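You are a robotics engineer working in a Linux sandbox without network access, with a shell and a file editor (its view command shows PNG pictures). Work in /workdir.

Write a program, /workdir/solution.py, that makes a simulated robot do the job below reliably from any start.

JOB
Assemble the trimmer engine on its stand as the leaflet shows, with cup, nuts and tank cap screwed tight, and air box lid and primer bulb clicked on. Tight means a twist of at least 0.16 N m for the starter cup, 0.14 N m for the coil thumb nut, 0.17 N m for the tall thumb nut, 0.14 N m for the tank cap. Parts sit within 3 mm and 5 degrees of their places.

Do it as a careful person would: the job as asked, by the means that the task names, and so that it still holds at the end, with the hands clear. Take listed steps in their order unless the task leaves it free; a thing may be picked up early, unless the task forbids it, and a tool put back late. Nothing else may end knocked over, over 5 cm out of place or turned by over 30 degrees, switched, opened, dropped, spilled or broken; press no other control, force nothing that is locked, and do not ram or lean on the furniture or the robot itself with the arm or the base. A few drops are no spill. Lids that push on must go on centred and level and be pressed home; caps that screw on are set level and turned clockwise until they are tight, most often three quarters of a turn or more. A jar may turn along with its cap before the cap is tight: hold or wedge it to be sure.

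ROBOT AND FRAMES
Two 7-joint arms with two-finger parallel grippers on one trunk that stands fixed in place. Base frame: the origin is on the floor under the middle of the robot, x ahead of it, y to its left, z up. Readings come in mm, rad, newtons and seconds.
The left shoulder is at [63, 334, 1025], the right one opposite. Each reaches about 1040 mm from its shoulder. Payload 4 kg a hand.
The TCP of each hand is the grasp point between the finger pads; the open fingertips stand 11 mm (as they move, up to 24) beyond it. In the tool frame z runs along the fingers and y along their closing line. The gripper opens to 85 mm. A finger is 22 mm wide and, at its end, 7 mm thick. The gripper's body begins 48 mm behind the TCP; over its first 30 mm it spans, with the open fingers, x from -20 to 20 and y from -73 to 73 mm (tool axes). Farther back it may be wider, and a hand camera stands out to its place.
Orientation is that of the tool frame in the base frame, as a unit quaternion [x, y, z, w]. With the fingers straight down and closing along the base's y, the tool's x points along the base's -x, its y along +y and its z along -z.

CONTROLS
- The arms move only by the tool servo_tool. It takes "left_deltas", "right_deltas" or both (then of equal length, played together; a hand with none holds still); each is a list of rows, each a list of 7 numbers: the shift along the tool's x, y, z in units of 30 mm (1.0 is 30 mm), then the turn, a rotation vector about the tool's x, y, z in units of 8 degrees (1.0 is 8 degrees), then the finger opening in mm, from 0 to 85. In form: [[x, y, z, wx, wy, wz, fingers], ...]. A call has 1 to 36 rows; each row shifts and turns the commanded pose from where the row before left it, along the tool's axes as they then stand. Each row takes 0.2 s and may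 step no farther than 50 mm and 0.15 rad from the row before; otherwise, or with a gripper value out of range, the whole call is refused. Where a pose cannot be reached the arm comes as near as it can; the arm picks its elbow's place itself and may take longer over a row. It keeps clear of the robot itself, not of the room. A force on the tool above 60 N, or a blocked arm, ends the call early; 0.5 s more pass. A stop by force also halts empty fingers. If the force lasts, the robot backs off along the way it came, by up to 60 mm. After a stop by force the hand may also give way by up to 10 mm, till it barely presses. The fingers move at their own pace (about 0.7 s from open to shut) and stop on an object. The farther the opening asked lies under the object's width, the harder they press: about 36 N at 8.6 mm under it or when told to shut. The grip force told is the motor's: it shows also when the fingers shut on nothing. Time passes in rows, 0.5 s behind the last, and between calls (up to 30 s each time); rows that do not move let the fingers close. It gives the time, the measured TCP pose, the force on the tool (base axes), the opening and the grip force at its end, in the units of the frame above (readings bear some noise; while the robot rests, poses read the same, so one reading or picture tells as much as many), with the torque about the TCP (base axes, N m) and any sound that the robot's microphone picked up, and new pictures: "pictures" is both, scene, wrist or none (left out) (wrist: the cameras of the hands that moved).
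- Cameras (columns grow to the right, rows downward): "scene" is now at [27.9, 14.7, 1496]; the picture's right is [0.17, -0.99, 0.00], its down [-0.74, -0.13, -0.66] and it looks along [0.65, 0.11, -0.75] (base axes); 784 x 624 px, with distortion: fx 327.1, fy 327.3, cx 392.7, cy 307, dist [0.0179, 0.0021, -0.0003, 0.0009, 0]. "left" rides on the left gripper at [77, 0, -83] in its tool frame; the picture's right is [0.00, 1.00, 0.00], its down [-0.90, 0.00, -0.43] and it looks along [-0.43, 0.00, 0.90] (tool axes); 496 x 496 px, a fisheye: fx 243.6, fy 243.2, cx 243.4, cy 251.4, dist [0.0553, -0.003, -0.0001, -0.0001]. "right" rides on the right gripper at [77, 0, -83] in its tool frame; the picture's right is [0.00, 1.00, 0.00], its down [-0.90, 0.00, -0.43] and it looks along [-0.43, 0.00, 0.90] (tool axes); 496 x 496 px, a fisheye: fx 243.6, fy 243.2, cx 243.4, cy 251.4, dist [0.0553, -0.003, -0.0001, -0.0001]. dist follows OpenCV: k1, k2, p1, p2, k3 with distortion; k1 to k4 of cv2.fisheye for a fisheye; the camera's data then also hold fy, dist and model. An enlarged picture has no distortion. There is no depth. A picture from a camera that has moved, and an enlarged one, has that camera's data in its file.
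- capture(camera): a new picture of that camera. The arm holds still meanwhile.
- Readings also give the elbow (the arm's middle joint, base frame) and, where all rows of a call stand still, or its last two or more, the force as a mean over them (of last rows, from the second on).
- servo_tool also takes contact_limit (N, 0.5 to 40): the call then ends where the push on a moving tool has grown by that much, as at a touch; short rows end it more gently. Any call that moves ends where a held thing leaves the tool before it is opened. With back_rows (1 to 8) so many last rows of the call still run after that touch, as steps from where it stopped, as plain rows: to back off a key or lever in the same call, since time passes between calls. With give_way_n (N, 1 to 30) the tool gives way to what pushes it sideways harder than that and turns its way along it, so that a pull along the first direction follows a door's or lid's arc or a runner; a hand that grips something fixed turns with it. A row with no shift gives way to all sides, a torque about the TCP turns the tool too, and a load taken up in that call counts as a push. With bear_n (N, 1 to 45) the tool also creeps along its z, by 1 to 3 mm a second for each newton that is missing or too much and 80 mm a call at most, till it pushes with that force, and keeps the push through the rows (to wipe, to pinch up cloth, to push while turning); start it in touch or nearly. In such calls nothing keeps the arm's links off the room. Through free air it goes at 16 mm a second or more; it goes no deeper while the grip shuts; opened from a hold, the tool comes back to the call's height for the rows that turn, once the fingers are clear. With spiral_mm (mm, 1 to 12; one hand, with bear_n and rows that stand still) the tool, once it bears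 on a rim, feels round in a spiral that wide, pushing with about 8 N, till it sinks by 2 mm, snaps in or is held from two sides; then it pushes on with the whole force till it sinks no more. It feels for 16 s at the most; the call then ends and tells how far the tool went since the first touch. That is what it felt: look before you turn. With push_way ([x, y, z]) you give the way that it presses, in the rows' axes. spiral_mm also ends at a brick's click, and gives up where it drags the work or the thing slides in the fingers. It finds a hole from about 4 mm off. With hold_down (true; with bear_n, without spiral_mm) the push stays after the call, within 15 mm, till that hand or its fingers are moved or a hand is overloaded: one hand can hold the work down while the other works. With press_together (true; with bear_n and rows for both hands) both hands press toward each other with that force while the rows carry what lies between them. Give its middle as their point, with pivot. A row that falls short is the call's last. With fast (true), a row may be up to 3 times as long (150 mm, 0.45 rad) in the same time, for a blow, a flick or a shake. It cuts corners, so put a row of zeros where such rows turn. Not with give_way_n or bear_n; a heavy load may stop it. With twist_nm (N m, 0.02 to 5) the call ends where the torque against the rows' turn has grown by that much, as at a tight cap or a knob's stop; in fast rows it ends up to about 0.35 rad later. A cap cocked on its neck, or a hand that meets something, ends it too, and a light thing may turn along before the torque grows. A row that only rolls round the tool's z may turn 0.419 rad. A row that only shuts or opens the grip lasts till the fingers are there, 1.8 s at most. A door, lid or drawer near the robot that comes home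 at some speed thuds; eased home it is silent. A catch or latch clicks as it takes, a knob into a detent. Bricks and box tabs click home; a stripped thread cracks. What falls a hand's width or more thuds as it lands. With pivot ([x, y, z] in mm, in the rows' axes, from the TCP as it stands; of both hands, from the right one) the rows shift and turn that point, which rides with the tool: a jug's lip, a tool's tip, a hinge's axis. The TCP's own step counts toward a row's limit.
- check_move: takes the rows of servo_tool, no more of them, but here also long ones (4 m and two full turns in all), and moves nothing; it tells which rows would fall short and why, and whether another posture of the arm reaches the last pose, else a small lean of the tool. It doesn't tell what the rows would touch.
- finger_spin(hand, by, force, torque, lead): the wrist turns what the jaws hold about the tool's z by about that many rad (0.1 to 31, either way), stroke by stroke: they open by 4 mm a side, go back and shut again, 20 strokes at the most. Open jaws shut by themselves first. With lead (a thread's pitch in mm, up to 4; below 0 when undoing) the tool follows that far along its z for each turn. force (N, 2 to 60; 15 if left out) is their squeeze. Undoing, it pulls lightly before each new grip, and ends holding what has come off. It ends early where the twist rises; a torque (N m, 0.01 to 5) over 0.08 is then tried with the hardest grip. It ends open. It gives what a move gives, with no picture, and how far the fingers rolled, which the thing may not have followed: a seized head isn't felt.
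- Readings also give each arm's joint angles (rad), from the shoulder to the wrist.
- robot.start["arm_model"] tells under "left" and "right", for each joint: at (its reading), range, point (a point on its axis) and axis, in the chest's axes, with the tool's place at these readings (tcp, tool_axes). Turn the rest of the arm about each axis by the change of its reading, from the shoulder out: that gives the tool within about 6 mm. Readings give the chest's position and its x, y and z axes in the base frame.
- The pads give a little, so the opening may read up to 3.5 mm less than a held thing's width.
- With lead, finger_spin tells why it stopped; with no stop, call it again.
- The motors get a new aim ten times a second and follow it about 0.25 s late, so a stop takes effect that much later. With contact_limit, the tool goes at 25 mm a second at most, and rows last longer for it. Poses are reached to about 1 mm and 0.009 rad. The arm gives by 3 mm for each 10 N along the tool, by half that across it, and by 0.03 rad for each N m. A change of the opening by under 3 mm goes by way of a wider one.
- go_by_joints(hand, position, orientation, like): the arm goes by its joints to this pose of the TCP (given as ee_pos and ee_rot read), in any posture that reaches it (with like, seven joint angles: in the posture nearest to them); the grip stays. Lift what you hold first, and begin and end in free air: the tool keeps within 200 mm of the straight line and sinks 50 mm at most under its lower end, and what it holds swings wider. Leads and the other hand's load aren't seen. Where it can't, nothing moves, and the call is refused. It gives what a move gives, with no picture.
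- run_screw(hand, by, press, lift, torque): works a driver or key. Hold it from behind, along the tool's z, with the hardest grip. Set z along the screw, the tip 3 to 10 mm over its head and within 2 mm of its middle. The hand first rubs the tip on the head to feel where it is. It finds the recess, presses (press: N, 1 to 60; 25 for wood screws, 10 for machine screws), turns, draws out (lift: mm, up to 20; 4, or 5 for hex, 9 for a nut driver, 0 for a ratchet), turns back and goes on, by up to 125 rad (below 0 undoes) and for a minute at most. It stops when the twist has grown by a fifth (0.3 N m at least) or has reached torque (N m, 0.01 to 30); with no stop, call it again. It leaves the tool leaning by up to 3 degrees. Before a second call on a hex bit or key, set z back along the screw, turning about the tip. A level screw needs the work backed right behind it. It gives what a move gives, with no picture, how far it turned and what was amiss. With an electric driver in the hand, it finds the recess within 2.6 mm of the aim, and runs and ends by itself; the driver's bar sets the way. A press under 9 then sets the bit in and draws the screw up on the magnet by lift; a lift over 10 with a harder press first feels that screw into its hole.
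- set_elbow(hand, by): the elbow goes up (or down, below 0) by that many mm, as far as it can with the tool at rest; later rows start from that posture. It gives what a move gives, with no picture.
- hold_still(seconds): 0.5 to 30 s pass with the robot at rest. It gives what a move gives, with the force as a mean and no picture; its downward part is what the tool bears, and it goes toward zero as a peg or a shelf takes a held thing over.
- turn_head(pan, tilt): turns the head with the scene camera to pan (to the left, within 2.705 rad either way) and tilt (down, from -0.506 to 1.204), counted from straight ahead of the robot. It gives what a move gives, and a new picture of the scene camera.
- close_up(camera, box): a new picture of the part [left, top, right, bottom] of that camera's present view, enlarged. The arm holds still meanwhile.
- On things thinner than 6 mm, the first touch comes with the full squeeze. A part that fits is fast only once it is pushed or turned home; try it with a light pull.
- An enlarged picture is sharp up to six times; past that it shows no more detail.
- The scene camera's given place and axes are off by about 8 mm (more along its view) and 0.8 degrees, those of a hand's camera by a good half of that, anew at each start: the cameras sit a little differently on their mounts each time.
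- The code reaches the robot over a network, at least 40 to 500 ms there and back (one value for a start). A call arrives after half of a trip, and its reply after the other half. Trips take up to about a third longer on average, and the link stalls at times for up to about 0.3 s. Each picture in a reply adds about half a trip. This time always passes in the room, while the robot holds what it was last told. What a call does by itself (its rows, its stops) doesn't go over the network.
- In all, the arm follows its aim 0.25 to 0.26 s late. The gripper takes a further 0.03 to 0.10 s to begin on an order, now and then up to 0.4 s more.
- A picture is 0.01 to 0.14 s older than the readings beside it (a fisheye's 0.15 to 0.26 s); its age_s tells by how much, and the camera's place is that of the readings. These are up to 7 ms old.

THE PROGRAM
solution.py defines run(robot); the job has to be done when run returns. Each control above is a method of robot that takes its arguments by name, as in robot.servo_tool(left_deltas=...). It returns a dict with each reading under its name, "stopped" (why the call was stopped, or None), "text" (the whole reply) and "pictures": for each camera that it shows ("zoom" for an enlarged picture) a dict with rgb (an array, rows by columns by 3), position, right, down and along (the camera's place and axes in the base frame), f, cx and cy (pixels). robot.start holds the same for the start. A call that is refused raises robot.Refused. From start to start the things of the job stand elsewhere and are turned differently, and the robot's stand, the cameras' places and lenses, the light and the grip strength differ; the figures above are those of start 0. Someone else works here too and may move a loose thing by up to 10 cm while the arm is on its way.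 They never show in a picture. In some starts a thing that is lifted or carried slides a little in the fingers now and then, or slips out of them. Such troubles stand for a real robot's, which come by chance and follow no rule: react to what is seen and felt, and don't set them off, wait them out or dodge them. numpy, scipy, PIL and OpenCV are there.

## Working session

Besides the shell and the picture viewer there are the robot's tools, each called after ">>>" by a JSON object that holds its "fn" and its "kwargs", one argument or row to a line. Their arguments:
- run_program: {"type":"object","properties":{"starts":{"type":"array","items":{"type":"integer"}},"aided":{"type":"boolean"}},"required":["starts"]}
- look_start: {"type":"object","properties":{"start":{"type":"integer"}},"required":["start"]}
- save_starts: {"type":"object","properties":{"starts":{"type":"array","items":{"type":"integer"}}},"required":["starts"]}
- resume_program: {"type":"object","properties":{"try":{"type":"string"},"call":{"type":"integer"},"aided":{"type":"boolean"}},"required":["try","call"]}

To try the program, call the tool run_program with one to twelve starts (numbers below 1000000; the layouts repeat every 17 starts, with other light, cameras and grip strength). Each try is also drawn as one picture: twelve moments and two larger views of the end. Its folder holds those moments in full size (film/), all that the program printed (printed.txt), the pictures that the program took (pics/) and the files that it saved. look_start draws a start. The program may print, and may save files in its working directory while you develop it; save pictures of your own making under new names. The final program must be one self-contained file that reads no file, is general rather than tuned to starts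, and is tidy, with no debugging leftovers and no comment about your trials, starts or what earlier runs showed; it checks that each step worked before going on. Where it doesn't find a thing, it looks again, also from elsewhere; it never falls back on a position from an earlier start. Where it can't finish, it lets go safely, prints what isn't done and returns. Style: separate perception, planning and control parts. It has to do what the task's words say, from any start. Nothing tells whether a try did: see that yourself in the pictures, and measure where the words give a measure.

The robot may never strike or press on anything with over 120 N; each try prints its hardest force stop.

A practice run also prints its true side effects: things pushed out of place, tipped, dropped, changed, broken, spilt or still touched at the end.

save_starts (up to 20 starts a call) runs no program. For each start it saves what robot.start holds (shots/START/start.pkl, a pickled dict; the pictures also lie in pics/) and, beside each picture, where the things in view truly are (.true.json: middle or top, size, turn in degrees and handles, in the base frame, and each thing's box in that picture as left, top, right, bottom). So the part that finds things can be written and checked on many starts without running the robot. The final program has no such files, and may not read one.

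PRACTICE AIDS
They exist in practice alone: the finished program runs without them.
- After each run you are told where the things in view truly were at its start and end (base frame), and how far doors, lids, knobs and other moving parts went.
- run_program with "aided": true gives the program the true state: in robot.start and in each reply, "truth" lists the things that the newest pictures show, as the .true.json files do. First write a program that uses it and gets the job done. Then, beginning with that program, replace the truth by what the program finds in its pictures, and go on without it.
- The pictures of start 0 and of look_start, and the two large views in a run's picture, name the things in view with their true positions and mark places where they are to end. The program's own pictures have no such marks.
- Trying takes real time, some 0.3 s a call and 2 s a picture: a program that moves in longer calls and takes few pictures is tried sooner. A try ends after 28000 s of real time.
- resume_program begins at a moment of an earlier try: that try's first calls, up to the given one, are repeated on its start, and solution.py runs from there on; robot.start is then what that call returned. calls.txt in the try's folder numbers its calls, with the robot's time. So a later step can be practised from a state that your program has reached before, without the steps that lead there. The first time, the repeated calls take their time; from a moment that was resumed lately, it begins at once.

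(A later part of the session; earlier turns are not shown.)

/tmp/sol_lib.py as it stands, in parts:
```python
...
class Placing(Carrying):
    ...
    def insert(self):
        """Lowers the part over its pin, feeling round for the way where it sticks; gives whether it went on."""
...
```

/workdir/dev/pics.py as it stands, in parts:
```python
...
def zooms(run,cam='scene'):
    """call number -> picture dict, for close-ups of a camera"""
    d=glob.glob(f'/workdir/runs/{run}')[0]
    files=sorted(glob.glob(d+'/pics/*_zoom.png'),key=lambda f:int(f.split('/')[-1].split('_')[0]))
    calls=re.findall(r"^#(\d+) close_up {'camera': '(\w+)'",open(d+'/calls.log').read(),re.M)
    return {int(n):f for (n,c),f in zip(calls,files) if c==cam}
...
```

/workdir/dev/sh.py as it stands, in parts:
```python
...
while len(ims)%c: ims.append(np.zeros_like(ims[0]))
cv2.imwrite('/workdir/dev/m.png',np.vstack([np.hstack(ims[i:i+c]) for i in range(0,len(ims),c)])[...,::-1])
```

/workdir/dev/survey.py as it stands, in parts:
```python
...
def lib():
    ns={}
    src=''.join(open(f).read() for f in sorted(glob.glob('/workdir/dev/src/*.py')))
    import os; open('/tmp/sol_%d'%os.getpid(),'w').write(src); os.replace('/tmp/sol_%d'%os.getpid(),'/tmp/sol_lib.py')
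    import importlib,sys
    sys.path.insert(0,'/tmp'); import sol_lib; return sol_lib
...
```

```bash
cd /workdir && cat dev/src/f_plan.py
```

```text
class Relief:
    """The height of whatever stands on the bench, on a millimetre grid round the stand."""

    HALF = np.array([450, 800])

    def __init__(self, things, stand):
        self.corner, self.level = stand[:2, 3] - self.HALF, stand[2, 3]
        grid = np.full(2 * self.HALF[::-1], self.level, np.float32)
        layers = []
        for shape, pose in things:
            for hull in shape.hulls:
                points = apply(pose, hull)
                layers += [(z, points[points[:, 2] > z - 12, :2])
                           for z in np.arange(points[:, 2].max(), points[:, 2].min(), -12)]
        for z, points in sorted(layers, key=first):
            cv2.fillConvexPoly(grid, cv2.convexHull((points - self.corner).round().astype(np.int32)), float(z))
        self.grids, self.spaces = {0: grid}, {}

    def cells(self, points):
        x, y = np.clip((points[:, :2] - self.corner).round().astype(int), 0, 2 * self.HALF - 1).T
        return y, x

    def heights(self, points, margin=0):
        """The height of the highest thing within a margin of each point."""
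        if margin not in self.grids:
            disc = cv2.getStructuringElement(cv2.MORPH_ELLIPSE, (2 * margin + 1,) * 2)
            self.grids[margin] = cv2.dilate(self.grids[0], disc)
        return self.grids[margin][self.cells(points)]

    def open_ground(self, points, floor):
        """How far each point is from the nearest thing that stands over a floor."""
        floor = round(floor)
        if floor not in self.spaces:
            self.spaces[floor] = cv2.distanceTransform(np.uint8(self.grids[0] < floor + 2), cv2.DIST_L2, 3)
        return self.spaces[floor][self.cells(points)]

    def rise(self, points, margin):
        """How far points have to go up to be over all that lies within a margin of them."""
        return float((self.heights(points, margin) - points[:, 2]).max())

    def meet(self, eye, toward, over):
        """The first point on a line of sight that is no more than `over` above the relief."""
        points = eye + unit(toward - eye) * np.arange(100, 1500, 1.5)[:, None]
        return points[np.argmax(points[:, 2] < self.heights(points) + over)]

    def settled(self, shape, pose):
        """A shape's pose, raised if its lowest point lies a little under the relief."""
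        points = apply(pose, shape.skin)
        sunk = self.rise(points[[points[:, 2].argmin()]], 0)
        return shift(z=sunk * (0 < sunk < 3)) @ pose

    def floors(self, spot, radius):
        """The levels that take up a fair share of the ground round a spot."""
        around = spot[:2] + radius * (np.indices((9, 9)).reshape(2, -1).T / 4 - 1)
        levels, counts = np.unique(self.heights(around).round(1), return_counts=True)
        return [levels[k] for k in np.argsort(-counts)[:3] if counts[k] >= min(12, counts.max())]

    def room(self, pose, gaps):
        """The free room (up to 6 mm) beside the fingers of a hand at these openings; 0 if it touches."""
        if self.rise(apply(pose, HAND_BODY.cloud), 6) > -6:
            return 0
        fingers = apply(pose, np.vstack([fingers_shape(round(gap)).cloud for gap in gaps]))
        return next((margin for margin in (6, 4, 2, 1) if self.rise(fingers, margin) < -0.5), 0)


def grasp_pose(grip, facing, tilt):
    """The hand's pose in the frame of a part that it holds."""
    sine, cosine = math.sin(math.radians(tilt)), math.cos(math.radians(tilt))
    tip = grip.low + (PAD_HALF_WIDTH + grip.aside) * sine
    touch = (tip + grip.high) / 2
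    return hand_pose((*grip.at, touch), facing, tilt) @ shift(-grip.aside, 0, (touch - tip) / cosine - fingertip(grip.width))


APPROACH_ROOM, TIGHT_ROOM = 11.0, 7.0
HOVER = 40.0
FIRST_TURN, SLOW_STROKE, STROKE = 40, 60, 90
CLIMB = 30.0


@dataclass
class Plan:
    """How a part is handled: the arm's side, the grip, the hand's pose on the part, the part's last pose,
    and by how much the fingers come wider than the part."""
    side: str
    grip: Grip
    grasp: np.ndarray
    goal: np.ndarray
    room: float = APPROACH_ROOM


def awkwardness(reach, relief, pose, gaps, rise):
    """The cost of working at a pose and coming to it from above; infinite where that can't be done."""
    margin = min(reach.margin(pose), reach.margin(shift(z=rise) @ pose))
    room = margin >= 0 and relief.room(pose, gaps)
    if not room:
        return math.inf
    return (reach.roll(pose) / 25) ** 2 + max(0.0, 25 - margin) / 3 + 1.5 * (6 - room) ** 2


def holds(kind, reaches):
    """The ways to hold an upright part, each with its cost: side, grip, the hand's tilt and its headings."""
    for side, grip, tilt in product(reaches, kind.grips, range(8, 45, 4)):
        if grip.high - grip.low - (PAD_HALF_WIDTH + grip.aside) * math.sin(math.radians(tilt)) >= 3:
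            facings = range(0, 360, 10) if grip.heading is None else (grip.heading, grip.heading + 180)
            yield tilt / 1.5 + grip.cost, side, grip, tilt, facings


def seat_costs(reach, relief, seat, grip, tilt, turning, rise):
    """A function of the hand's heading: the cost of holding a part on its seat and turning it clockwise."""
    @lru_cache(maxsize=None)
    def cost(facing):
        return awkwardness(reach, relief, seat @ grasp_pose(grip, facing, tilt),
                           (grip.width, grip.width + TIGHT_ROOM), rise)

    return lambda facing: np.mean([cost((facing - turned) % 360) for turned in range(0, turning + 1, 10)])


def plan_placing(step, pose, seat, relief, reaches):
    """The handiest way to take a part from a pose to its seat, or None."""
    best, lowest = None, math.inf
    for base, side, grip, tilt, facings in holds(step.kind, reaches):
        if base >= lowest or lean(pose) > 30:
            continue
        placing = seat_costs(reaches[side], relief, seat, grip, tilt, FIRST_TURN * bool(step.thread), step.entry + 12)
        for facing in facings:
            grasp = grasp_pose(grip, facing, tilt)
            cost = base + awkwardness(reaches[side], relief, pose @ grasp,
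                                      (grip.width, grip.width + APPROACH_ROOM), HOVER)
            for yaw in range(0, 360, step.kind.period or 10) if cost < lowest else ():
                if cost + placing(facing + yaw) < lowest:
                    best, lowest = Plan(side, grip, grasp, seat @ turn('z', yaw)), cost + placing(facing + yaw)
    return best


def plan_fastening(step, seat, relief, reaches):
    """The handiest way to hold a part on its seat while it is screwed or pressed home, or None."""
    best, lowest = None, math.inf
    for base, side, grip, tilt, facings in holds(step.kind, reaches):
        working = seat_costs(reaches[side], relief, seat, grip, tilt, STROKE * bool(step.thread), 25)
        for facing in facings if base < lowest else ():
            if base + working(facing) < lowest:
                best, lowest = Plan(side, grip, grasp_pose(grip, facing, tilt), seat), base + working(facing)
    return best


TILTS = range(-36, 67, 6)


@dataclass(eq=False)
class Pinch:
    """A hold on a part that lies anyhow: its cost, the grip, the hand's pose on the part,
    and the attitude in which the part is to be set down."""
    cost: float
    grip: Grip
    grasp: np.ndarray
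    attitude: np.ndarray

    def cost_at(self, pose, reach, relief):
        return awkwardness(reach, relief, pose @ self.grasp, (self.grip.width, self.grip.width + TIGHT_ROOM), HOVER)


def side_holds(kind, pose):
    """For a part that lies anyhow, its grips with a nearly level closing line. For each: the points midway
    between the faces that the pads may touch, and the hand's turn on the part with the fingers down."""
    up, shape = pose[2, :3], kind.shape
    for grip in kind.grips:
        if grip.heading is None:
            facings = math.degrees(math.atan2(up[1], up[0])) + np.arange(0, 360, 30 if abs(up[2]) > 0.95 else 12)
        else:
            facings = grip.heading, grip.heading + 180
        for facing in facings:
            forward, across, upward = up @ turn('z', facing)[:3, :3]
            spine = np.array([(*grip.at, z) for z in np.arange(0.5, shape.height)])
            spine = spine[np.abs(shape.distance(spine + turn('z', facing)[:3, 1] * grip.width / 2)) < 0.9]
            if abs(across) < 0.42 and len(spine):
                yield grip, spine, hand_pose((0, 0, 0), facing, math.degrees(math.atan2(-forward, upward)))


def end_holds(kind, pose):
    """The same for a part on its side, with the pads on its foot and its top."""
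    up, height = pose[2, :3], kind.shape.height
    grid = np.c_[2 * np.indices((41, 41)).reshape(2, -1).T - 40, np.zeros(41 * 41)]
    spine = grid[np.maximum(*(np.abs(kind.shape.distance(grid + z * UP)) for z in (0, height))) < 0.9] + height / 2 * UP
    down = -unit(up * (1, 1, 0))
    for across in (UP, -UP) if abs(up[2]) < 0.42 and len(spine) else ():
        yield Grip(height, 0, 0), spine, frame(rotation=np.c_[np.cross(across, down), across, down])


def best_pinch(shape, grip, spine, hand, attitudes, off_centre=0):
    """For a turn of the hand, the pinch that gives the pads most of a part while the fingertips stay off the floor,
    both in the part's first attitude and in its last; None if the pads would get too little."""
    hand, half = frame(spine.mean(axis=0)) @ hand, grip.width / 2
    aside, depth = np.indices((25, 21)).reshape(2, -1) - np.array([[12], [4]])
    x, _, z = apply(inverse(hand), spine).T[:, :, None]
    touch = ((np.abs(x + aside) < PAD_HALF_WIDTH - 1) & (z < depth - 1) & (z > depth - 20)).sum(axis=0)
    for edge, back in product((-PAD_HALF_WIDTH, PAD_HALF_WIDTH), (0, 30)):
        corners = apply(hand, np.c_[edge - aside, np.zeros(len(aside)), depth - back])
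        touch *= shape.distance(corners + (half + 2.5) * hand[:3, 1]) > 1.2
        for up in (attitude[2, :3] for attitude in attitudes):
            touch *= corners @ up - (half + 10) * abs(hand[:3, 1] @ up) > (shape.skin @ up).min() + 1.3
    best = np.argmax(np.minimum(touch, 10) - 0.03 * np.hypot(aside - off_centre, depth - 8))
    grasp = hand @ shift(-aside[best], 0, depth[best] - fingertip(grip.width))
    if touch[best] < 3 or fingers_shape(round(grip.width + 2)).distance(apply(inverse(grasp), shape.cloud)).min() < -0.3:
        return None
    cost = 2 * max(0, 8 - touch[best]) + 20 * abs(hand[:3, 1] @ attitudes[0][2, :3]) + abs(off_centre) / 2
    cost += sum(((tilt_of(attitude @ hand) - 15) / 18) ** 2 for attitude in attitudes)
    return Pinch(cost, grip, grasp, attitudes[-1])


def turning_pinches(kind, pose):
    """Pinches that set a part upright, or so nearly that it settles there; on its side if it lies upside down."""
    shape = kind.shape
    foot = np.hypot(*(shape.skin[shape.skin[:, 2] < 0.5] - shape.centre_of_mass).T[:2])
    tipping = math.degrees(math.atan2(foot.min(), shape.centre_of_mass[2]))
    for grip, spine, hand in side_holds(kind, pose):
        plumb = tilt_of(hand)
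        goals = [(24 * share, np.clip(plumb, -share * tipping, share * tipping)) for share in (0, 0.2, 0.4)]
        if abs(plumb) > 115:
            goals += [(20 + over / 3, side * (90 + over)) for over in (0, 12) for side in (1, -1)]
        for (cost, goal), tilt in product(goals, TILTS):
            last, tilted = wrap(plumb + tilt - goal), hand @ turn('y', tilt)
            if TILTS[0] <= last <= TILTS[-1]:
                pinch = best_pinch(shape, grip, spine, tilted, (pose, hand_pose((0, 0, 0), 0, last) @ inverse(tilted)))
                if pinch is not None:
                    yield replace(pinch, cost=pinch.cost + cost)


def keeping_pinches(kind, pose):
    """Pinches that carry a part as it lies."""
    for (grip, spine, hand), tilt, off_centre in product(
            [*side_holds(kind, pose), *end_holds(kind, pose)], TILTS[1::2], (0, -6, 6)):
        pinch = best_pinch(kind.shape, grip, spine, hand @ turn('y', tilt), (pose, pose), off_centre)
        if pinch is not None:
            yield pinch


def plan_righting(kind, pose, places, relief, reaches):
    """A way to turn a part toward upright at one of the places on the bench; failing that, to take it
    as it lies to where that can be done, or at least to more open ground. None if there is none."""
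    places = np.array(places)
    room, way = relief.open_ground(places, relief.level), np.linalg.norm(places - pose[:3, 3], axis=1)
    costs = way / 40 + np.maximum(0, 130 - room) / 20
    usable = [k for k in np.argsort(costs) if room[k] > kind.shape.size + 15 and (way[k] > 50 or lean(pose) > 20)]

    def set_downs(pinch, reach, attitude, least_way=0.0):
        """Costs and poses, at the best places first, where the hand can have the part on the bench in an attitude."""
        for k, aside in product(usable, (0, 30, -30, 60, -60, 90, -90)):
            yaw = reach.bearing(places[k]) + aside - facing_of(attitude @ pinch.grasp)
            goal = on_floor(kind.shape, turn('z', yaw) @ attitude, places[k])
            cost = pinch.cost_at(goal, reach, relief) if way[k] >= least_way else math.inf
            if cost < math.inf:
                yield costs[k] + cost, goal

    def cheapest(options, goals):
        best, lowest = None, math.inf
        for pinch, (side, reach) in product(options, reaches.items()):
            taking = pinch.cost + pinch.cost_at(pose, reach, relief) if pinch.cost < lowest else math.inf
            for cost, goal in goals(pinch, reach) if taking < lowest else ():
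                if taking + cost < lowest:
                    best, lowest = Plan(side, pinch.grip, pinch.grasp, goal, TIGHT_ROOM), taking + cost
        return best

    def stations():
        for pinch, reach in product(turning[:12], reaches.values()):
            if any(set_downs(pinch, reach, pinch.attitude)):
                yield from ((pinch.cost + cost, goal) for cost, goal in islice(set_downs(pinch, reach, pose), 8))

    turning = sorted(turning_pinches(kind, pose), key=attrgetter('cost'))
    plan = cheapest(turning, lambda pinch, reach: islice(set_downs(pinch, reach, pinch.attitude), 20))
    if plan is not None:
        return plan
    keeping, stops = sorted(keeping_pinches(kind, pose), key=attrgetter('cost')), list(islice(stations(), 48))
    plan = cheapest(keeping, lambda pinch, reach: ((cost + pinch.cost_at(goal, reach, relief), goal) for cost, goal in stops))
    if plan is None and relief.open_ground(pose[None, :3, 3], relief.level)[0] < kind.shape.size + 15:
        plan = cheapest(keeping, lambda pinch, reach: islice(set_downs(pinch, reach, pose, 50), 20))
    return plan


WAYS = [turn('z', angle)[:3, 0] for angle in range(0, 360, 15)]


def pushing_hands(points, reach):
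    """Poses of the shut hand on top of a part's points, to drag it any way, or just behind them, to push it one way.
    Each comes with its cost and the numbers of those WAYS."""
    floor, top, middle = points[:, 2].min(), points[:, 2].max(), points.mean(axis=0)
    summit = points[points[:, 2] > top - 1.5].mean(axis=0)
    rears = [(points[np.abs((points - middle) @ np.cross(UP, way)) < 14] @ way).min() for way in WAYS]
    for tilt, cant, aside in product((6, 20, 34, 48), (0, 18, -18), range(-135, 136, 15)):
        hand = hand_pose((0, 0, 0), reach.bearing(middle) + aside, tilt) @ turn('x', cant)
        if reach.margin(frame(middle) @ hand) < 0:
            continue
        fingers, cost = apply(hand, fingers_shape(0).cloud), (tilt + abs(cant)) / 8 + (aside / 50) ** 2
        corner = fingers[fingers[:, 2] < fingers[:, 2].min() + 1].mean(axis=0)
        yield cost + 4, frame(summit - corner) @ hand, range(len(WAYS))
        for height in (floor + 2.5, (floor + top) / 2):
            low = fingers[fingers[:, 2] - corner[2] < top + 2 - height]
            for k, way in enumerate(WAYS):
                start = middle - corner + UP * (height - middle[2])
                start += way * (rears[k] - 3 - ((low + start) @ way).max())
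                yield cost + (height - floor) / 10, frame(start) @ hand, [k]


def plan_pushing(kind, pose, places, relief, reaches):
    """A way to move a part that can't be gripped toward more open ground with the shut fingers, or None."""
    points, lengths = apply(pose, kind.shape.cloud), range(6, 67, 6)

    def outcomes(way):
        """The cost of leaving the part at each length along a way."""
        blocked = 0.0
        for length in lengths:
            moved = points + length * way
            blocked = max(blocked, np.mean(relief.heights(moved) > moved[:, 2] + 2))
            end = moved.mean(axis=0)[None]
            room = relief.open_ground(end, min(relief.heights(end)[0], moved[:, 2].min()))[0]
            astray = np.linalg.norm((places - end)[:, :2], axis=1).min()
            yield 30 * blocked - min(room, kind.shape.size + 25) + 60 / length + max(0, astray - 20) + 2 * way[0]

    costs, best, lowest = np.array([list(outcomes(way)) for way in WAYS]), None, math.inf
    for side, reach in reaches.items():
        for base, hand, ways in sorted(pushing_hands(points, reach), key=first):
            if base + costs[list(ways)].min() >= lowest or awkwardness(reach, relief, hand, (0,), HOVER) == math.inf:
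                continue
            for k in ways:
                for n, length in enumerate(lengths):
                    way = frame(length * WAYS[k])
                    if base + costs[k, n:].min() >= lowest or awkwardness(reach, relief, way @ hand, (0,), 0) == math.inf:
                        break
                    if base + costs[k, n] < lowest:
                        best, lowest = Plan(side, Grip(0, 0, 0), inverse(pose) @ hand, way @ pose, 0), base + costs[k, n]
    return best


def bench_places(spots, level):
    """A grid of places between spots that are known to be on the bench."""
    outline = cv2.convexHull(np.float32(spots)[:, :2].copy())
    left, top, width, height = cv2.boundingRect(outline)
    return [(x, y, level) for x, y in product(range(left, left + width, 30), range(top, top + height, 30))
            if cv2.pointPolygonTest(outline, (x, y), True) > 10]


def plan_looks(reach, relief, spot, distance):
    """Three poses from which a hand's camera sees a spot from different sides, with the arm at ease."""
    hand, options = np.vstack([HAND_BODY.cloud, fingers_shape(WIDEST).cloud]), []
    for tilt in sorted(range(-10, 51, 5), key=lambda tilt: abs(tilt - 20)):
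        poses = [viewing_pose(spot, reach.bearing(spot), tilt, distance, *off) for off in ((6, 0), (22, -24), (22, 24))]
        options.append([shift(z=max(0.0, relief.rise(apply(pose, hand), 12) + 25)) @ pose for pose in poses])
    return [reach.eased(pose) for pose in max(options, key=lambda poses: min(50, *map(reach.margin, poses)))]


def bowed(line, pull):
    """A line of poses with its middle pulled aside."""
    line, share = np.array(line), np.linspace(0, 1, len(line))[:, None]
    line[:, :2, 3] += 4 * share * (1 - share) * pull
    return line


def strides(line):
    return np.linalg.norm(np.diff(line[:, :2, 3], axis=0), axis=1)


def carrying_line(reach, relief, start, end, load, places):
    """Poses along a bow from start to end that keeps a load over the bare bench as far as may be:
    there it can go low, and a fall does least harm."""
    straight, load = [start, *reach.between(start, end, 15)], load[::1 + len(load) // 150]
    bench, way = np.array([*places, start[:3, 3], end[:3, 3]])[:, :2], (end - start)[:2, 3]

    def cost(pull):
        line = bowed(straight, pull)
        points = load @ line[:, :3, :3].transpose(0, 2, 1) + line[:, None, :3, 3]
        heights = relief.heights(points.reshape(-1, 3), 12).reshape(len(line), -1).max(axis=1) - relief.level
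        outside = np.maximum(bench.min(axis=0) - line[:, :2, 3], line[:, :2, 3] - bench.max(axis=0)).max(axis=1)
        beyond = np.array([-reach.margin(pose) for pose in line])
        return strides(line) @ (1 + 3 * (heights > 2) + 0.015 * heights + outside.clip(0) + 0.3 * beyond.clip(0))[1:]

    pull = min((along * way + across * way[::-1] * (1, -1)
                for along, across in product((0, -0.2, 0.2), np.linspace(-0.7, 0.7, 15))), key=cost)
    stride = 20 * (np.linalg.norm(way) + 1) / (strides(bowed(straight, pull)).sum() + 1)
    return list(bowed([start, *reach.between(start, end, stride)], pull))


def plan_path(reach, relief, line, load, least=-math.inf):
    """The poses of a line, raised so that they pass over the relief, and no lower than `least` on the way.

    `load` are the points that ride on the hand.
    """
    start, end = line[0], line[-1]
    heights = np.full(len(line), max(least, min(start[2, 3], end[2, 3])))
    heights[[0, -1]] = np.maximum(heights[[0, -1]], (start[2, 3], end[2, 3]))
    apart = np.abs(np.subtract.outer(np.arange(len(line)), np.arange(len(line))))
    for _ in range(4):
        heights = (heights - CLIMB * apart).max(axis=1)
        heights = np.minimum(np.maximum.accumulate(heights), np.maximum.accumulate(heights[::-1])[::-1])
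        path = [reach.eased(shift(z=height - pose[2, 3]) @ pose) for pose, height in zip(line, heights)]
        needed = heights.copy()
        for k, (a, b) in enumerate(zip(path, path[1:])):
            for share in (0.0, 0.33, 0.67, 1.0):
                pose = a @ twist(untwist(inverse(a) @ b) * share)
                needed[k:k + 2] = np.maximum(needed[k:k + 2], pose[2, 3] + relief.rise(apply(pose, load), 12) + 8)
        if np.all(needed < heights + 1):
            break
        heights = needed
    return [*path, end]
```

```bash
cd /workdir && grep -E '^(96[0-9]|97[0-9]|98[0-2]):' runs/031_start43/notes.txt | cut -c1-260; echo; grep -E '^(81[5-9]|82[0-2]):' runs/031_start38/notes.txt | cut -c1-260; echo;  grep -E '^(869|87[0-6]):' runs/031_start42/notes.txt | cut -c1-260; ls runs/031_start43/pics | grep -E '^0?96'
```

```text
960: travelled 7 [-1.1 0.23 0.47] [-0.24 0.69 -0.22 1.6 0.19 0.67 0.01] 401 
961:    truth [([685, 289, 748], 111), ([769, 222, 769], 0)]
961: tried [685.0 288.0 747.0] 0.74 exp 1.00 news 1.00 [684.4 288.8 748.4] 111
961: FOUND [684.0 289.0 748.0] 111 43s
961: #### 14 fan cover Carrying left tilt 12 12 grip 54 to [743.0 396.0 740.0] 0 from [719.0 343.0 740.0] 0
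962: travelled 10 [0.06 0.01 -0.18] [0.11 0.91 0.12 1.1 0.07 0.99 -0.91] 298 
963: seen [-0.39 0.19] 0.90
965: down [1.0 -0.28 10.3] stopped in row 7 (left hand): the force on the tool changed by as much as was asked; 's line, as far along as the tool got
966: TROUBLE the fingers met something beside it
966: FIND fan cover
967: travelled 14 [0.20 0.00 -0.80] [-0.66 0.35 0.00 1.7 0.01 0.87 -0.04] 422 
970: survey []
971: travelled 13 [-0.49 -0.09 1.5] [-0.14 0.65 -0.20 1.4 0.19 0.73 -0.14] 369 
973: travelled 6 [0.14 -0.56 0.15] [0.18 0.58 -0.08 1.7 0.25 0.55 -0.44] 293 
975: travelled 9 [0.27 0.65 0.65] [-0.43 0.60 -0.27 1.7 0.15 0.54 0.10] 433 
976:    truth [([739, 339, 771], 0)]
976: tried [738.0 339.0 748.0] 0.91 exp 1.00 news 0.02 [738.5 339.3 771.0] 0
976: FOUND [738.0 339.0 771.0] 0 45s
976: #### 14 fan cover Carrying left tilt 12 12 grip 54 to [743.0 397.0 740.0] 0 from [719.0 344.0 740.0] 0
977: travelled 11 [0.71 -0.62 -0.84] [0.14 0.92 0.18 1.1 0.03 1.00 -0.94] 292 
978: seen [-0.02 -0.03] 0.80
980: down [0.23 0.22 10.2] stopped in row 7 (left hand): the force on the tool changed by as much as was asked; 's line, as far along as the tool got
981: TROUBLE the fingers met something beside it
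981: FIND fan cover
982: travelled 14 [-0.90 0.20 0.80] [-0.62 0.34 0.05 1.7 -0.01 0.88 -0.03] 418 

815:    truth [([726, 396, 803], 90)]
815: tried [755.0 424.0 764.0] 0.86 exp 1.00 news 0.93 [725.5 395.2 802.7] 90
815: FOUND [726.0 395.0 803.0] 90 46s
815: #### 14 fan cover Carrying left tilt 18 18 grip 54 to [687.0 382.0 809.0] 90 from [723.0 359.0 809.0] 90
816: travelled 13 [-1.3 0.64 2.6] [-0.30 0.84 -0.04 1.0 -0.30 1.2 1.5] 426 
817: seen [-0.30 0.25] 0.92
819: down [1.3 -1.0 48.8] stopped in row 11 (left hand): the force on the tool changed by as much as was asked; 's line, as far along as the tool got
820: TROUBLE the fingers met something beside it
820: FIND fan cover
821: travelled 18 [-1.4 -0.10 -1.4] [-0.23 0.38 0.60 1.8 -0.29 0.91 0.24] 370 

869:    truth [([566, -150, 768], 90)]
869: tried [558.0 -160.0 766.0] 0.71 exp 1.00 news 0.96 [566.1 -149.3 767.2] 90
869: FOUND [566.0 -149.0 767.0] 90 33s
869: #### 12 fuel tank Carrying right tilt 36 44 grip 31 to [568.0 -159.0 744.0] 10 from [541.0 -128.0 767.0] 90
870: travelled 9 [1.6 -0.74 0.33] [0.45 0.74 0.18 1.4 -0.23 1.1 -0.39] -209 
871: travelled 9 [-0.18 0.45 0.59] [0.10 1.1 0.15 0.79 -0.53 1.7 -0.65] -295 
872: seen [-1.3 0.64] 0.62
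874: down [0.94 0.26 27.4] stopped in row 6 (right hand): the force on the tool changed by as much as was asked; 's line, as far along as the tool got
875: TROUBLE the fingers met something beside it
875: FIND fuel tank
876: travelled 8 [1.0 1.4 0.30] [-0.05 0.71 0.27 1.5 -0.29 1.2 -0.27] -349 
964_zoom.json
964_zoom.png
965_zoom.json
965_zoom.png
966_zoom.json
966_zoom.png
968_zoom.json
968_zoom.png
```

```bash
cd /workdir && cat dev/src/a_geometry.py | sed -n 1,258p
```

```text
import math
from contextlib import suppress
from dataclasses import dataclass, replace
from functools import cached_property, lru_cache
from itertools import islice, product
from operator import attrgetter, itemgetter

import cv2
import numpy as np
from scipy.spatial import ConvexHull
from scipy.spatial.transform import Rotation

# ======================================================================
# Geometry: poses are 4x4 matrices, lengths are in mm, angles in degrees
# ======================================================================

UP = np.array([0.0, 0.0, 1.0])
first = itemgetter(0)


def frame(position=(0, 0, 0), rotation=None):
    pose = np.eye(4)
    pose[:3, 3] = position
    if rotation is not None:
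        pose[:3, :3] = rotation
    return pose


def shift(x=0.0, y=0.0, z=0.0):
    return frame((x, y, z))


def turn(axis, degrees):
    pose, sine, cosine = np.eye(4), math.sin(math.radians(degrees)), math.cos(math.radians(degrees))
    a, b = {'x': (1, 2), 'y': (2, 0), 'z': (0, 1)}[axis]
    pose[a, a], pose[a, b], pose[b, a], pose[b, b] = cosine, -sine, sine, cosine
    return pose


def twist(six):
    """Pose from a shift and a rotation vector in degrees."""
    return frame(six[:3], Rotation.from_rotvec(np.radians(six[3:])).as_matrix())


def untwist(pose):
    return np.r_[pose[:3, 3], np.degrees(Rotation.from_matrix(pose[:3, :3]).as_rotvec())]


def inverse(pose):
    return frame(-pose[:3, :3].T @ pose[:3, 3], pose[:3, :3].T)


def apply(pose, points):
    return np.asarray(points, float) @ pose[:3, :3].T + pose[:3, 3]


def unit(vectors):
    return vectors / np.maximum(np.linalg.norm(vectors, axis=-1, keepdims=True), 1e-9)


def wrap(degrees, period=360.0):
    return (degrees + period / 2) % period - period / 2


def heading(pose):
    return math.degrees(math.atan2(pose[1, 0], pose[0, 0]))


def lean(pose):
    """Angle between a pose's z axis and the vertical."""
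    return math.degrees(math.acos(np.clip(pose[2, 2], -1, 1)))


def flat(x, y, z, yaw=0.0):
    return shift(x, y, z) @ turn('z', yaw)


def box_distance(a, b):
    """Signed distance from a box, given how far beyond its faces a point lies along two axes."""
    return np.sqrt(np.maximum(a, 0) ** 2 + np.maximum(b, 0) ** 2) + np.minimum(np.maximum(a, b), 0)


class Slab:
    """An upright box with rounded corners; a cylinder when the corners take it all.

    `edges` names the outlines that show in pictures: t(op), b(ottom) and the s(ides).
    `soft` is the radius of the bottom and the top edge. A `hole` is cut out of its shape.
    """

    def __init__(self, length, width, corner, bottom, top, at=(0, 0), soft=(0.0, 0.0),
                 edges='tbs', hole=False, pose=None):
        self.core = np.array([length / 2 - corner, width / 2 - corner])
        self.corner, self.bottom, self.top = corner, bottom, top
        self.soft, self.edges, self.hole = soft, edges, hole
        self.pose = shift(*at) @ (np.eye(4) if pose is None else pose)
        self.back = inverse(self.pose)

    def outline(self, z, spacing):
        """Points and outward normals round the slab at a height."""
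        least = 5 if not self.core.any() else 1 if self.corner > 1.6 else 0
        per_corner = int(np.clip(round(self.corner * math.pi / 2 / spacing), least, 14))
        centres, angles = [], []
        signs = np.array([(1, 1), (-1, 1), (-1, -1), (1, -1), (1, 1)])
        for k in range(4):
            count = min(round(2 * self.core[k % 2] / spacing), 24)
            share = np.r_[np.zeros(per_corner), (np.arange(count) + 0.5) / max(count, 1)][:, None]
            centres.append((signs[k] * (1 - share) + signs[k + 1] * share) * self.core)
            angles.append(k + np.r_[(np.arange(per_corner) + 0.5) / max(per_corner, 1), np.ones(count)])
        angles = np.concatenate(angles) * math.pi / 2
        normals = np.c_[np.cos(angles), np.sin(angles), np.zeros(len(angles))]
        points = np.c_[np.vstack(centres), np.full(len(angles), z)] + self.corner * normals
        return apply(self.pose, points), normals @ self.pose[:3, :3].T

    def flanks(self, eye, spacing):
        """Points and tangents of the two lines where the side turns away from an eye."""
        eye = apply(self.back, eye)
        low, high = self.bottom + self.soft[0], self.top - self.soft[1]
        count = int(np.clip(round((high - low) / spacing), 1, 10))
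        z = low + (high - low) * (np.arange(count) + 0.5) / count
        points, tangents = [], []
        for side in (1, -1):
            centre = np.zeros(2)
            for _ in range(3):
                way = eye[:2] - centre
                cosine = self.corner / max(math.hypot(*way), 1e-6)
                angle = math.atan2(way[1], way[0]) + side * math.acos(min(cosine, 1))
                normal = np.array([math.cos(angle), math.sin(angle)])
                centre = np.sign(normal) * self.core
            points.append(np.c_[np.tile(centre + self.corner * normal, (count, 1)), z])
            tangents.append(np.tile(UP * (cosine < 0.8), (count, 1)))
        return apply(self.pose, np.vstack(points)), np.vstack(tangents) @ self.pose[:3, :3].T


def rod(diameter, bottom, top, **options):
    return Slab(diameter, diameter, diameter / 2, bottom, top, **options)


def bore(diameter, bottom, top, **options):
    return rod(diameter, bottom, top, **{'edges': 'tb', 'hole': True, **options})


def mark(length, width, corner, z, **options):
    """A flat marking on a level face."""
    return Slab(length, width, corner, z - 0.1, z + 0.1, edges='t', **options)


class Shape:
    """A solid made of slabs, with the edges by which it is seen."""

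    def __init__(self, *slabs, spacing=2.5):
        self.slabs, self.spacing = slabs, spacing
        self.solids = [s for s in slabs if not s.hole]
        self.hollow = np.array([s.hole for s in slabs])
        self.backs = np.array([s.back[:3] for s in slabs]).transpose(1, 2, 0)
        self.measures = np.array([(*s.core, s.corner, s.bottom, s.top, *s.soft) for s in slabs]).T
        rims = [np.zeros((0, 11))]
        for slab in slabs:
            for name, z, soft, way in (('b', slab.bottom, slab.soft[0], -1), ('t', slab.top, slab.soft[1], 1)):
                if name in slab.edges:
                    points, normals = slab.outline(z, spacing)
                    axes = np.tile(way * slab.pose[:3, 2], (len(points), 1))
                    free = self._free(slab, points - 0.3 * soft * (normals + axes))
                    rims.append(np.c_[points, normals, axes, np.full(len(points), soft), free])
        self.rims = np.vstack(rims)
        self.hulls = [np.vstack([s.outline(z, 6.0)[0] for z in (s.bottom, s.top)]) for s in self.solids]
        self.skin = np.vstack(self.hulls)
        low, high = self.skin.min(axis=0), self.skin.max(axis=0)
        self.middle, self.height = (low + high) / 2, high[2]
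        self.size = float(np.linalg.norm(self.skin - self.middle, axis=1).max())

    @cached_property
    def cloud(self):
        """Points all over the sides and the underside."""
        points = []
        for slab in self.solids:
            spacing = 3.0 + 0.03 * max(slab.core.max(), slab.corner)
            layers = np.linspace(slab.bottom, slab.top, int((slab.top - slab.bottom) / 14) + 2)
            points += [slab.outline(z, spacing)[0] for z in layers]
            rim = points[-len(layers)]
            rings = int((slab.core.min() + slab.corner) / 7)
            points += [(rim + (rim.mean(axis=0) - rim) * k / rings)[::k] for k in range(1, rings + 1)]
        return np.vstack(points)

    @cached_property
    def body(self):
        """Points spread evenly through the solid."""
        low, high = self.skin.min(axis=0), self.skin.max(axis=0)
        grid = low + (high - low) * (np.indices((24, 24, 24)).reshape(3, -1).T + 0.5) / 24
        return grid[self.distance(grid) < 0]

    @property
    def centre_of_mass(self):
        return self.body.mean(axis=0)

    def resting_sides(self):
        """The outward normals of the sides on which the shape may come to rest, the steadiest first."""
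        faces = ConvexHull(self.skin - self.centre_of_mass).equations
        normals, heights = faces[:, :3], -faces[:, 3]
        overhang = np.array([(normals @ under - heights).max() for under in normals * heights[:, None]])
        return normals[[k for k in np.lexsort((heights, overhang.round(2))) if overhang[k] < 0.03 * self.size]]

    def _free(self, slab, points):
        """Which of a slab's edge points are not merged into other slabs."""
        others = [s is not slab and s.hole == slab.hole and s.top - s.bottom > 0.3 for s in self.slabs]
        return np.all(self._distances(points)[:, others] > 0.05, axis=1)

    def _distances(self, points):
        """Signed distances of points (rows) from the slabs (columns)."""
        length, width, corner, bottom, top, soft_bottom, soft_top = self.measures
        x, y, z = points @ self.backs[:, :3] + self.backs[:, 3:]
        x, y = np.abs(x) - length, np.abs(y) - width
        under, over = bottom + soft_bottom - z, z - top + soft_top
        soft, ends = np.where(under > over, soft_bottom, soft_top), np.maximum(under, over)
        return box_distance(box_distance(x, y) + soft - corner, ends) - soft

    def distance(self, points):
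        """Signed distance of points from the surface."""
        each = self._distances(points)
        return np.maximum(each[:, ~self.hollow].min(axis=1), 0.25 - each[:, self.hollow].min(axis=1, initial=1e9))

    def contour(self, eye):
        """All edge points and tangents as seen from an eye, and which of them are real edges."""
        corners, out, axes, soft, free = np.split(self.rims, [3, 6, 9, 10], axis=1)
        ways = eye - corners + soft * (out + axes)
        sideways, endways = (ways * out).sum(axis=1), (ways * axes).sum(axis=1)
        grazing = sideways * endways < 0
        angle = np.where(grazing, np.arctan2(np.abs(sideways), np.abs(endways)), math.pi / 4)[:, None]
        points = [corners + soft * ((np.cos(angle) - 1) * out + (np.sin(angle) - 1) * axes)]
        tangents = [np.cross(axes, out)]
        real = [(free[:, 0] > 0) & (grazing | (soft[:, 0] <= 1.0))]
        for slab in self.solids:
            if 's' in slab.edges:
                on, along = slab.flanks(eye, self.spacing)
                points.append(on)
                tangents.append(along)
                real.append(along.any(axis=1))
        return np.vstack(points), np.vstack(tangents), np.concatenate(real)

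    def hides(self, points, eye, margin=-0.15):
        """Which points this shape hides from an eye; both are given in the shape's frame."""
        ways = unit(eye - points)
        nearest = ((self.middle - points) * ways).sum(axis=1)
        miss = np.linalg.norm(points + nearest[:, None] * ways - self.middle, axis=1)
        half = np.sqrt(np.maximum((self.size + abs(margin)) ** 2 - miss ** 2, 0))
        gone, end = np.maximum(nearest - half, 0.6), np.minimum(nearest + half, np.linalg.norm(eye - points, axis=1))
        hidden = np.zeros(len(points), bool)
        open_ = np.flatnonzero(gone < end)
        while len(open_):
            room = self.distance(points[open_] + gone[open_, None] * ways[open_]) - margin
            hidden[open_] = room < 0
            gone[open_] += np.maximum(room, np.minimum(0.6 + 0.1 * gone[open_], 3))
            open_ = open_[(room >= 0) & (gone[open_] < end[open_])]
        return hidden


def on_floor(shape, pose, spot):
    """A shape's pose, shifted so that it rests on the level of a spot with its middle over it."""
    return frame(np.subtract(spot, (*apply(pose, shape.middle)[:2], apply(pose, shape.skin)[:, 2].min()))) @ pose
```

```bash
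cd /workdir && cat dev/pics.py; ls runs/031_start38/pics | grep -E '^81[0-9]|^82[0-2]'; ls runs/031_start42/pics | grep -E '^8[67][0-9]'; cat dev/src/e_reach.py
```

```text
from survey import *
import re
def zooms(run,cam='scene'):
    """call number -> picture dict, for close-ups of a camera"""
    d=glob.glob(f'/workdir/runs/{run}')[0]
    files=sorted(glob.glob(d+'/pics/*_zoom.png'),key=lambda f:int(f.split('/')[-1].split('_')[0]))
    calls=re.findall(r"^#(\d+) close_up {'camera': '(\w+)'",open(d+'/calls.log').read(),re.M)
    return {int(n):f for (n,c),f in zip(calls,files) if c==cam}
def load(f,corr=np.eye(4)):
    p=json.load(open(f[:-4]+'.json')); p['rgb']=cv2.imread(f)[...,::-1].copy()
    return S.View(p,S.camera_pose(p)@corr)
def head_corr(run):
    z=zooms(run); v=load(z[7]); return S.calibrate_head(v,S.find_stand(load(z[6])),TRUE_STAND)
811_zoom.json
811_zoom.png
815_zoom.json
815_zoom.png
817_zoom.json
817_zoom.png
861_zoom.json
861_zoom.png
863_zoom.json
863_zoom.png
865_zoom.json
865_zoom.png
867_zoom.json
867_zoom.png
871_zoom.json
871_zoom.png
873_zoom.json
873_zoom.png
876_zoom.json
876_zoom.png


# ======================================================================
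# Planning: what the arms reach, and grips and paths that touch nothing else
# ======================================================================

UPPER_ARM, FOREARM, WRIST_BEHIND_TCP = 420.8, 314.4, 309.5
FARTHEST_WRIST, NEAREST_WRIST = 722.0, 320.0


def hand_pose(position, facing, tilt):
    """Fingers down, the camera's side facing a heading, the fingers leaning that way by `tilt`."""
    return frame(position) @ turn('z', facing) @ turn('x', 180) @ turn('y', tilt)


def facing_of(pose):
    """The heading that a hand's camera side faces."""
    return math.degrees(math.atan2(pose[0, 1], -pose[1, 1]))


def tilt_of(pose):
    """How far a hand's fingers lean toward its camera's side."""
    return math.degrees(math.atan2(pose[2, 0], -pose[2, 2]))


def viewing_pose(target, facing, tilt, distance, above=6.0, beside=0.0):
    """The hand's pose that shows a target some degrees above and beside the middle of its camera's picture."""
    camera = hand_pose((0, 0, 0), facing, tilt) @ CAMERA_MOUNT @ turn('x', above) @ turn('y', beside)
    return hand_pose(np.asarray(target) - apply(camera, (0, 0, distance)), facing, tilt)


class Reach:
    """The space of one arm, told by the distance of its wrist from its shoulder."""

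    def __init__(self, shoulder):
        self.shoulder = np.asarray(shoulder, float)

    def bearing(self, position):
        way = np.asarray(position)[:2] - self.shoulder[:2]
        return math.degrees(math.atan2(way[1], way[0]))

    def to_wrist(self, pose):
        return pose[:3, 3] - WRIST_BEHIND_TCP * pose[:3, 2] - self.shoulder

    def stretch(self, pose):
        return float(np.linalg.norm(self.to_wrist(pose)))

    def bends(self, pose):
        """The angles of shoulder, elbow and wrist in the arm's upright plane, with the elbow up."""
        way = self.to_wrist(pose)
        outward, stretch = math.hypot(*way[:2]), np.clip(self.stretch(pose), 150, UPPER_ARM + FOREARM - 1)
        raised = math.acos((UPPER_ARM ** 2 + stretch ** 2 - FOREARM ** 2) / (2 * UPPER_ARM * stretch))
        shoulder = math.atan2(outward, way[2]) - raised
        elbow = math.acos((stretch ** 2 - UPPER_ARM ** 2 - FOREARM ** 2) / (2 * UPPER_ARM * FOREARM))
        hand = math.pi - math.atan2(pose[:2, 2] @ way[:2] / outward, -pose[2, 2])
        return np.degrees([shoulder, elbow, hand - shoulder - elbow])

    def swivel(self, pose, elbow):
        """How far an elbow is swung out of the arm's upright plane."""
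        way = self.to_wrist(pose)
        aside = unit(np.cross(UP, way))
        return math.degrees(math.atan2(*np.array([aside, np.cross(unit(way), aside)]) @ (elbow - self.shoulder)))

    def roll(self, pose):
        """How far the hand is turned from facing away from the shoulder."""
        return wrap(facing_of(pose) - self.bearing(pose[:3, 3]))

    def side_lean(self, pose):
        """How far the fingers lean across the way from the shoulder. The elbow swings out with it."""
        bearing = math.radians(self.bearing(pose[:3, 3]))
        return math.degrees(math.asin(np.clip(pose[1, 2] * math.cos(bearing) - pose[0, 2] * math.sin(bearing), -1, 1)))

    def margin(self, pose):
        """Positive where the pose is within comfortable reach."""
        stretch = self.stretch(pose)
        return min(FARTHEST_WRIST - stretch, stretch - NEAREST_WRIST, 140 - abs(self.roll(pose)),
                   2.5 * (self.bends(pose)[2] - 10), 2.5 * (38 - abs(self.side_lean(pose))))

    def eased(self, pose):
        """The pose, leant about its TCP by as little as brings it within reach."""
        axis = np.cross(UP, unit((pose[:3, 3] - self.shoulder) * (1, 1, 0)))
        for _ in range(60):
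            stretch = self.stretch(pose)
            if NEAREST_WRIST - 5 <= stretch <= FARTHEST_WRIST + 3:
                break
            leant = twist(np.r_[0, 0, 0, axis * (-1 if stretch > FARTHEST_WRIST else 1)])
            pose = frame(pose[:3, 3], leant[:3, :3] @ pose[:3, :3])
        return pose

    def between(self, start, end, stride=40.0):
        """Poses along a straight line, rolling the way that keeps the wrist off its stop."""
        turned = (self.roll(end) - self.roll(start)
                  + self.bearing(end[:3, 3]) - self.bearing(start[:3, 3]))
        rest = untwist(inverse(turn('z', turned) @ start) @ end)[3:]
        way = end[:3, 3] - start[:3, 3]
        count = math.ceil(max(np.linalg.norm(way) / stride, (abs(turned) + np.linalg.norm(rest)) / 7, 1e-6))
        return [frame(start[:3, 3] + share * way,
                      (turn('z', share * turned) @ start @ twist(np.r_[0, 0, 0, share * rest]))[:3, :3])
                for share in np.arange(1, count + 1) / count]
```

```bash
cd /workdir && cat > dev/mz.py <<'E'
import sys; sys.path.insert(0,'/workdir/dev')
from pics import *
# mz.py run:call ... : montage of the close-ups taken by those calls (nearest at or before)
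ims=[]
for a in sys.argv[1:]:
    run,c=a.split(':'); z={}
    for cam in ('scene','left','right'): z.update(zooms(run,cam))
    k=max(n for n in z if n<=int(c)); im=cv2.resize(cv2.imread(z[k]),(420,420)); cv2.putText(im,f'{run}:{k}',(4,16),0,0.5,(0,0,255),1); ims.append(im)
while len(ims)%3: ims.append(np.zeros_like(ims[0]))
cv2.imwrite('/workdir/dev/m.png',np.vstack([np.hstack(ims[i:i+3]) for i in range(0,len(ims),3)]))
E
python3 dev/mz.py 031_start43:963 031_start43:972 031_start43:974 031_start38:817 031_start38:813 031_start42:872
```

```text
(no output)
```

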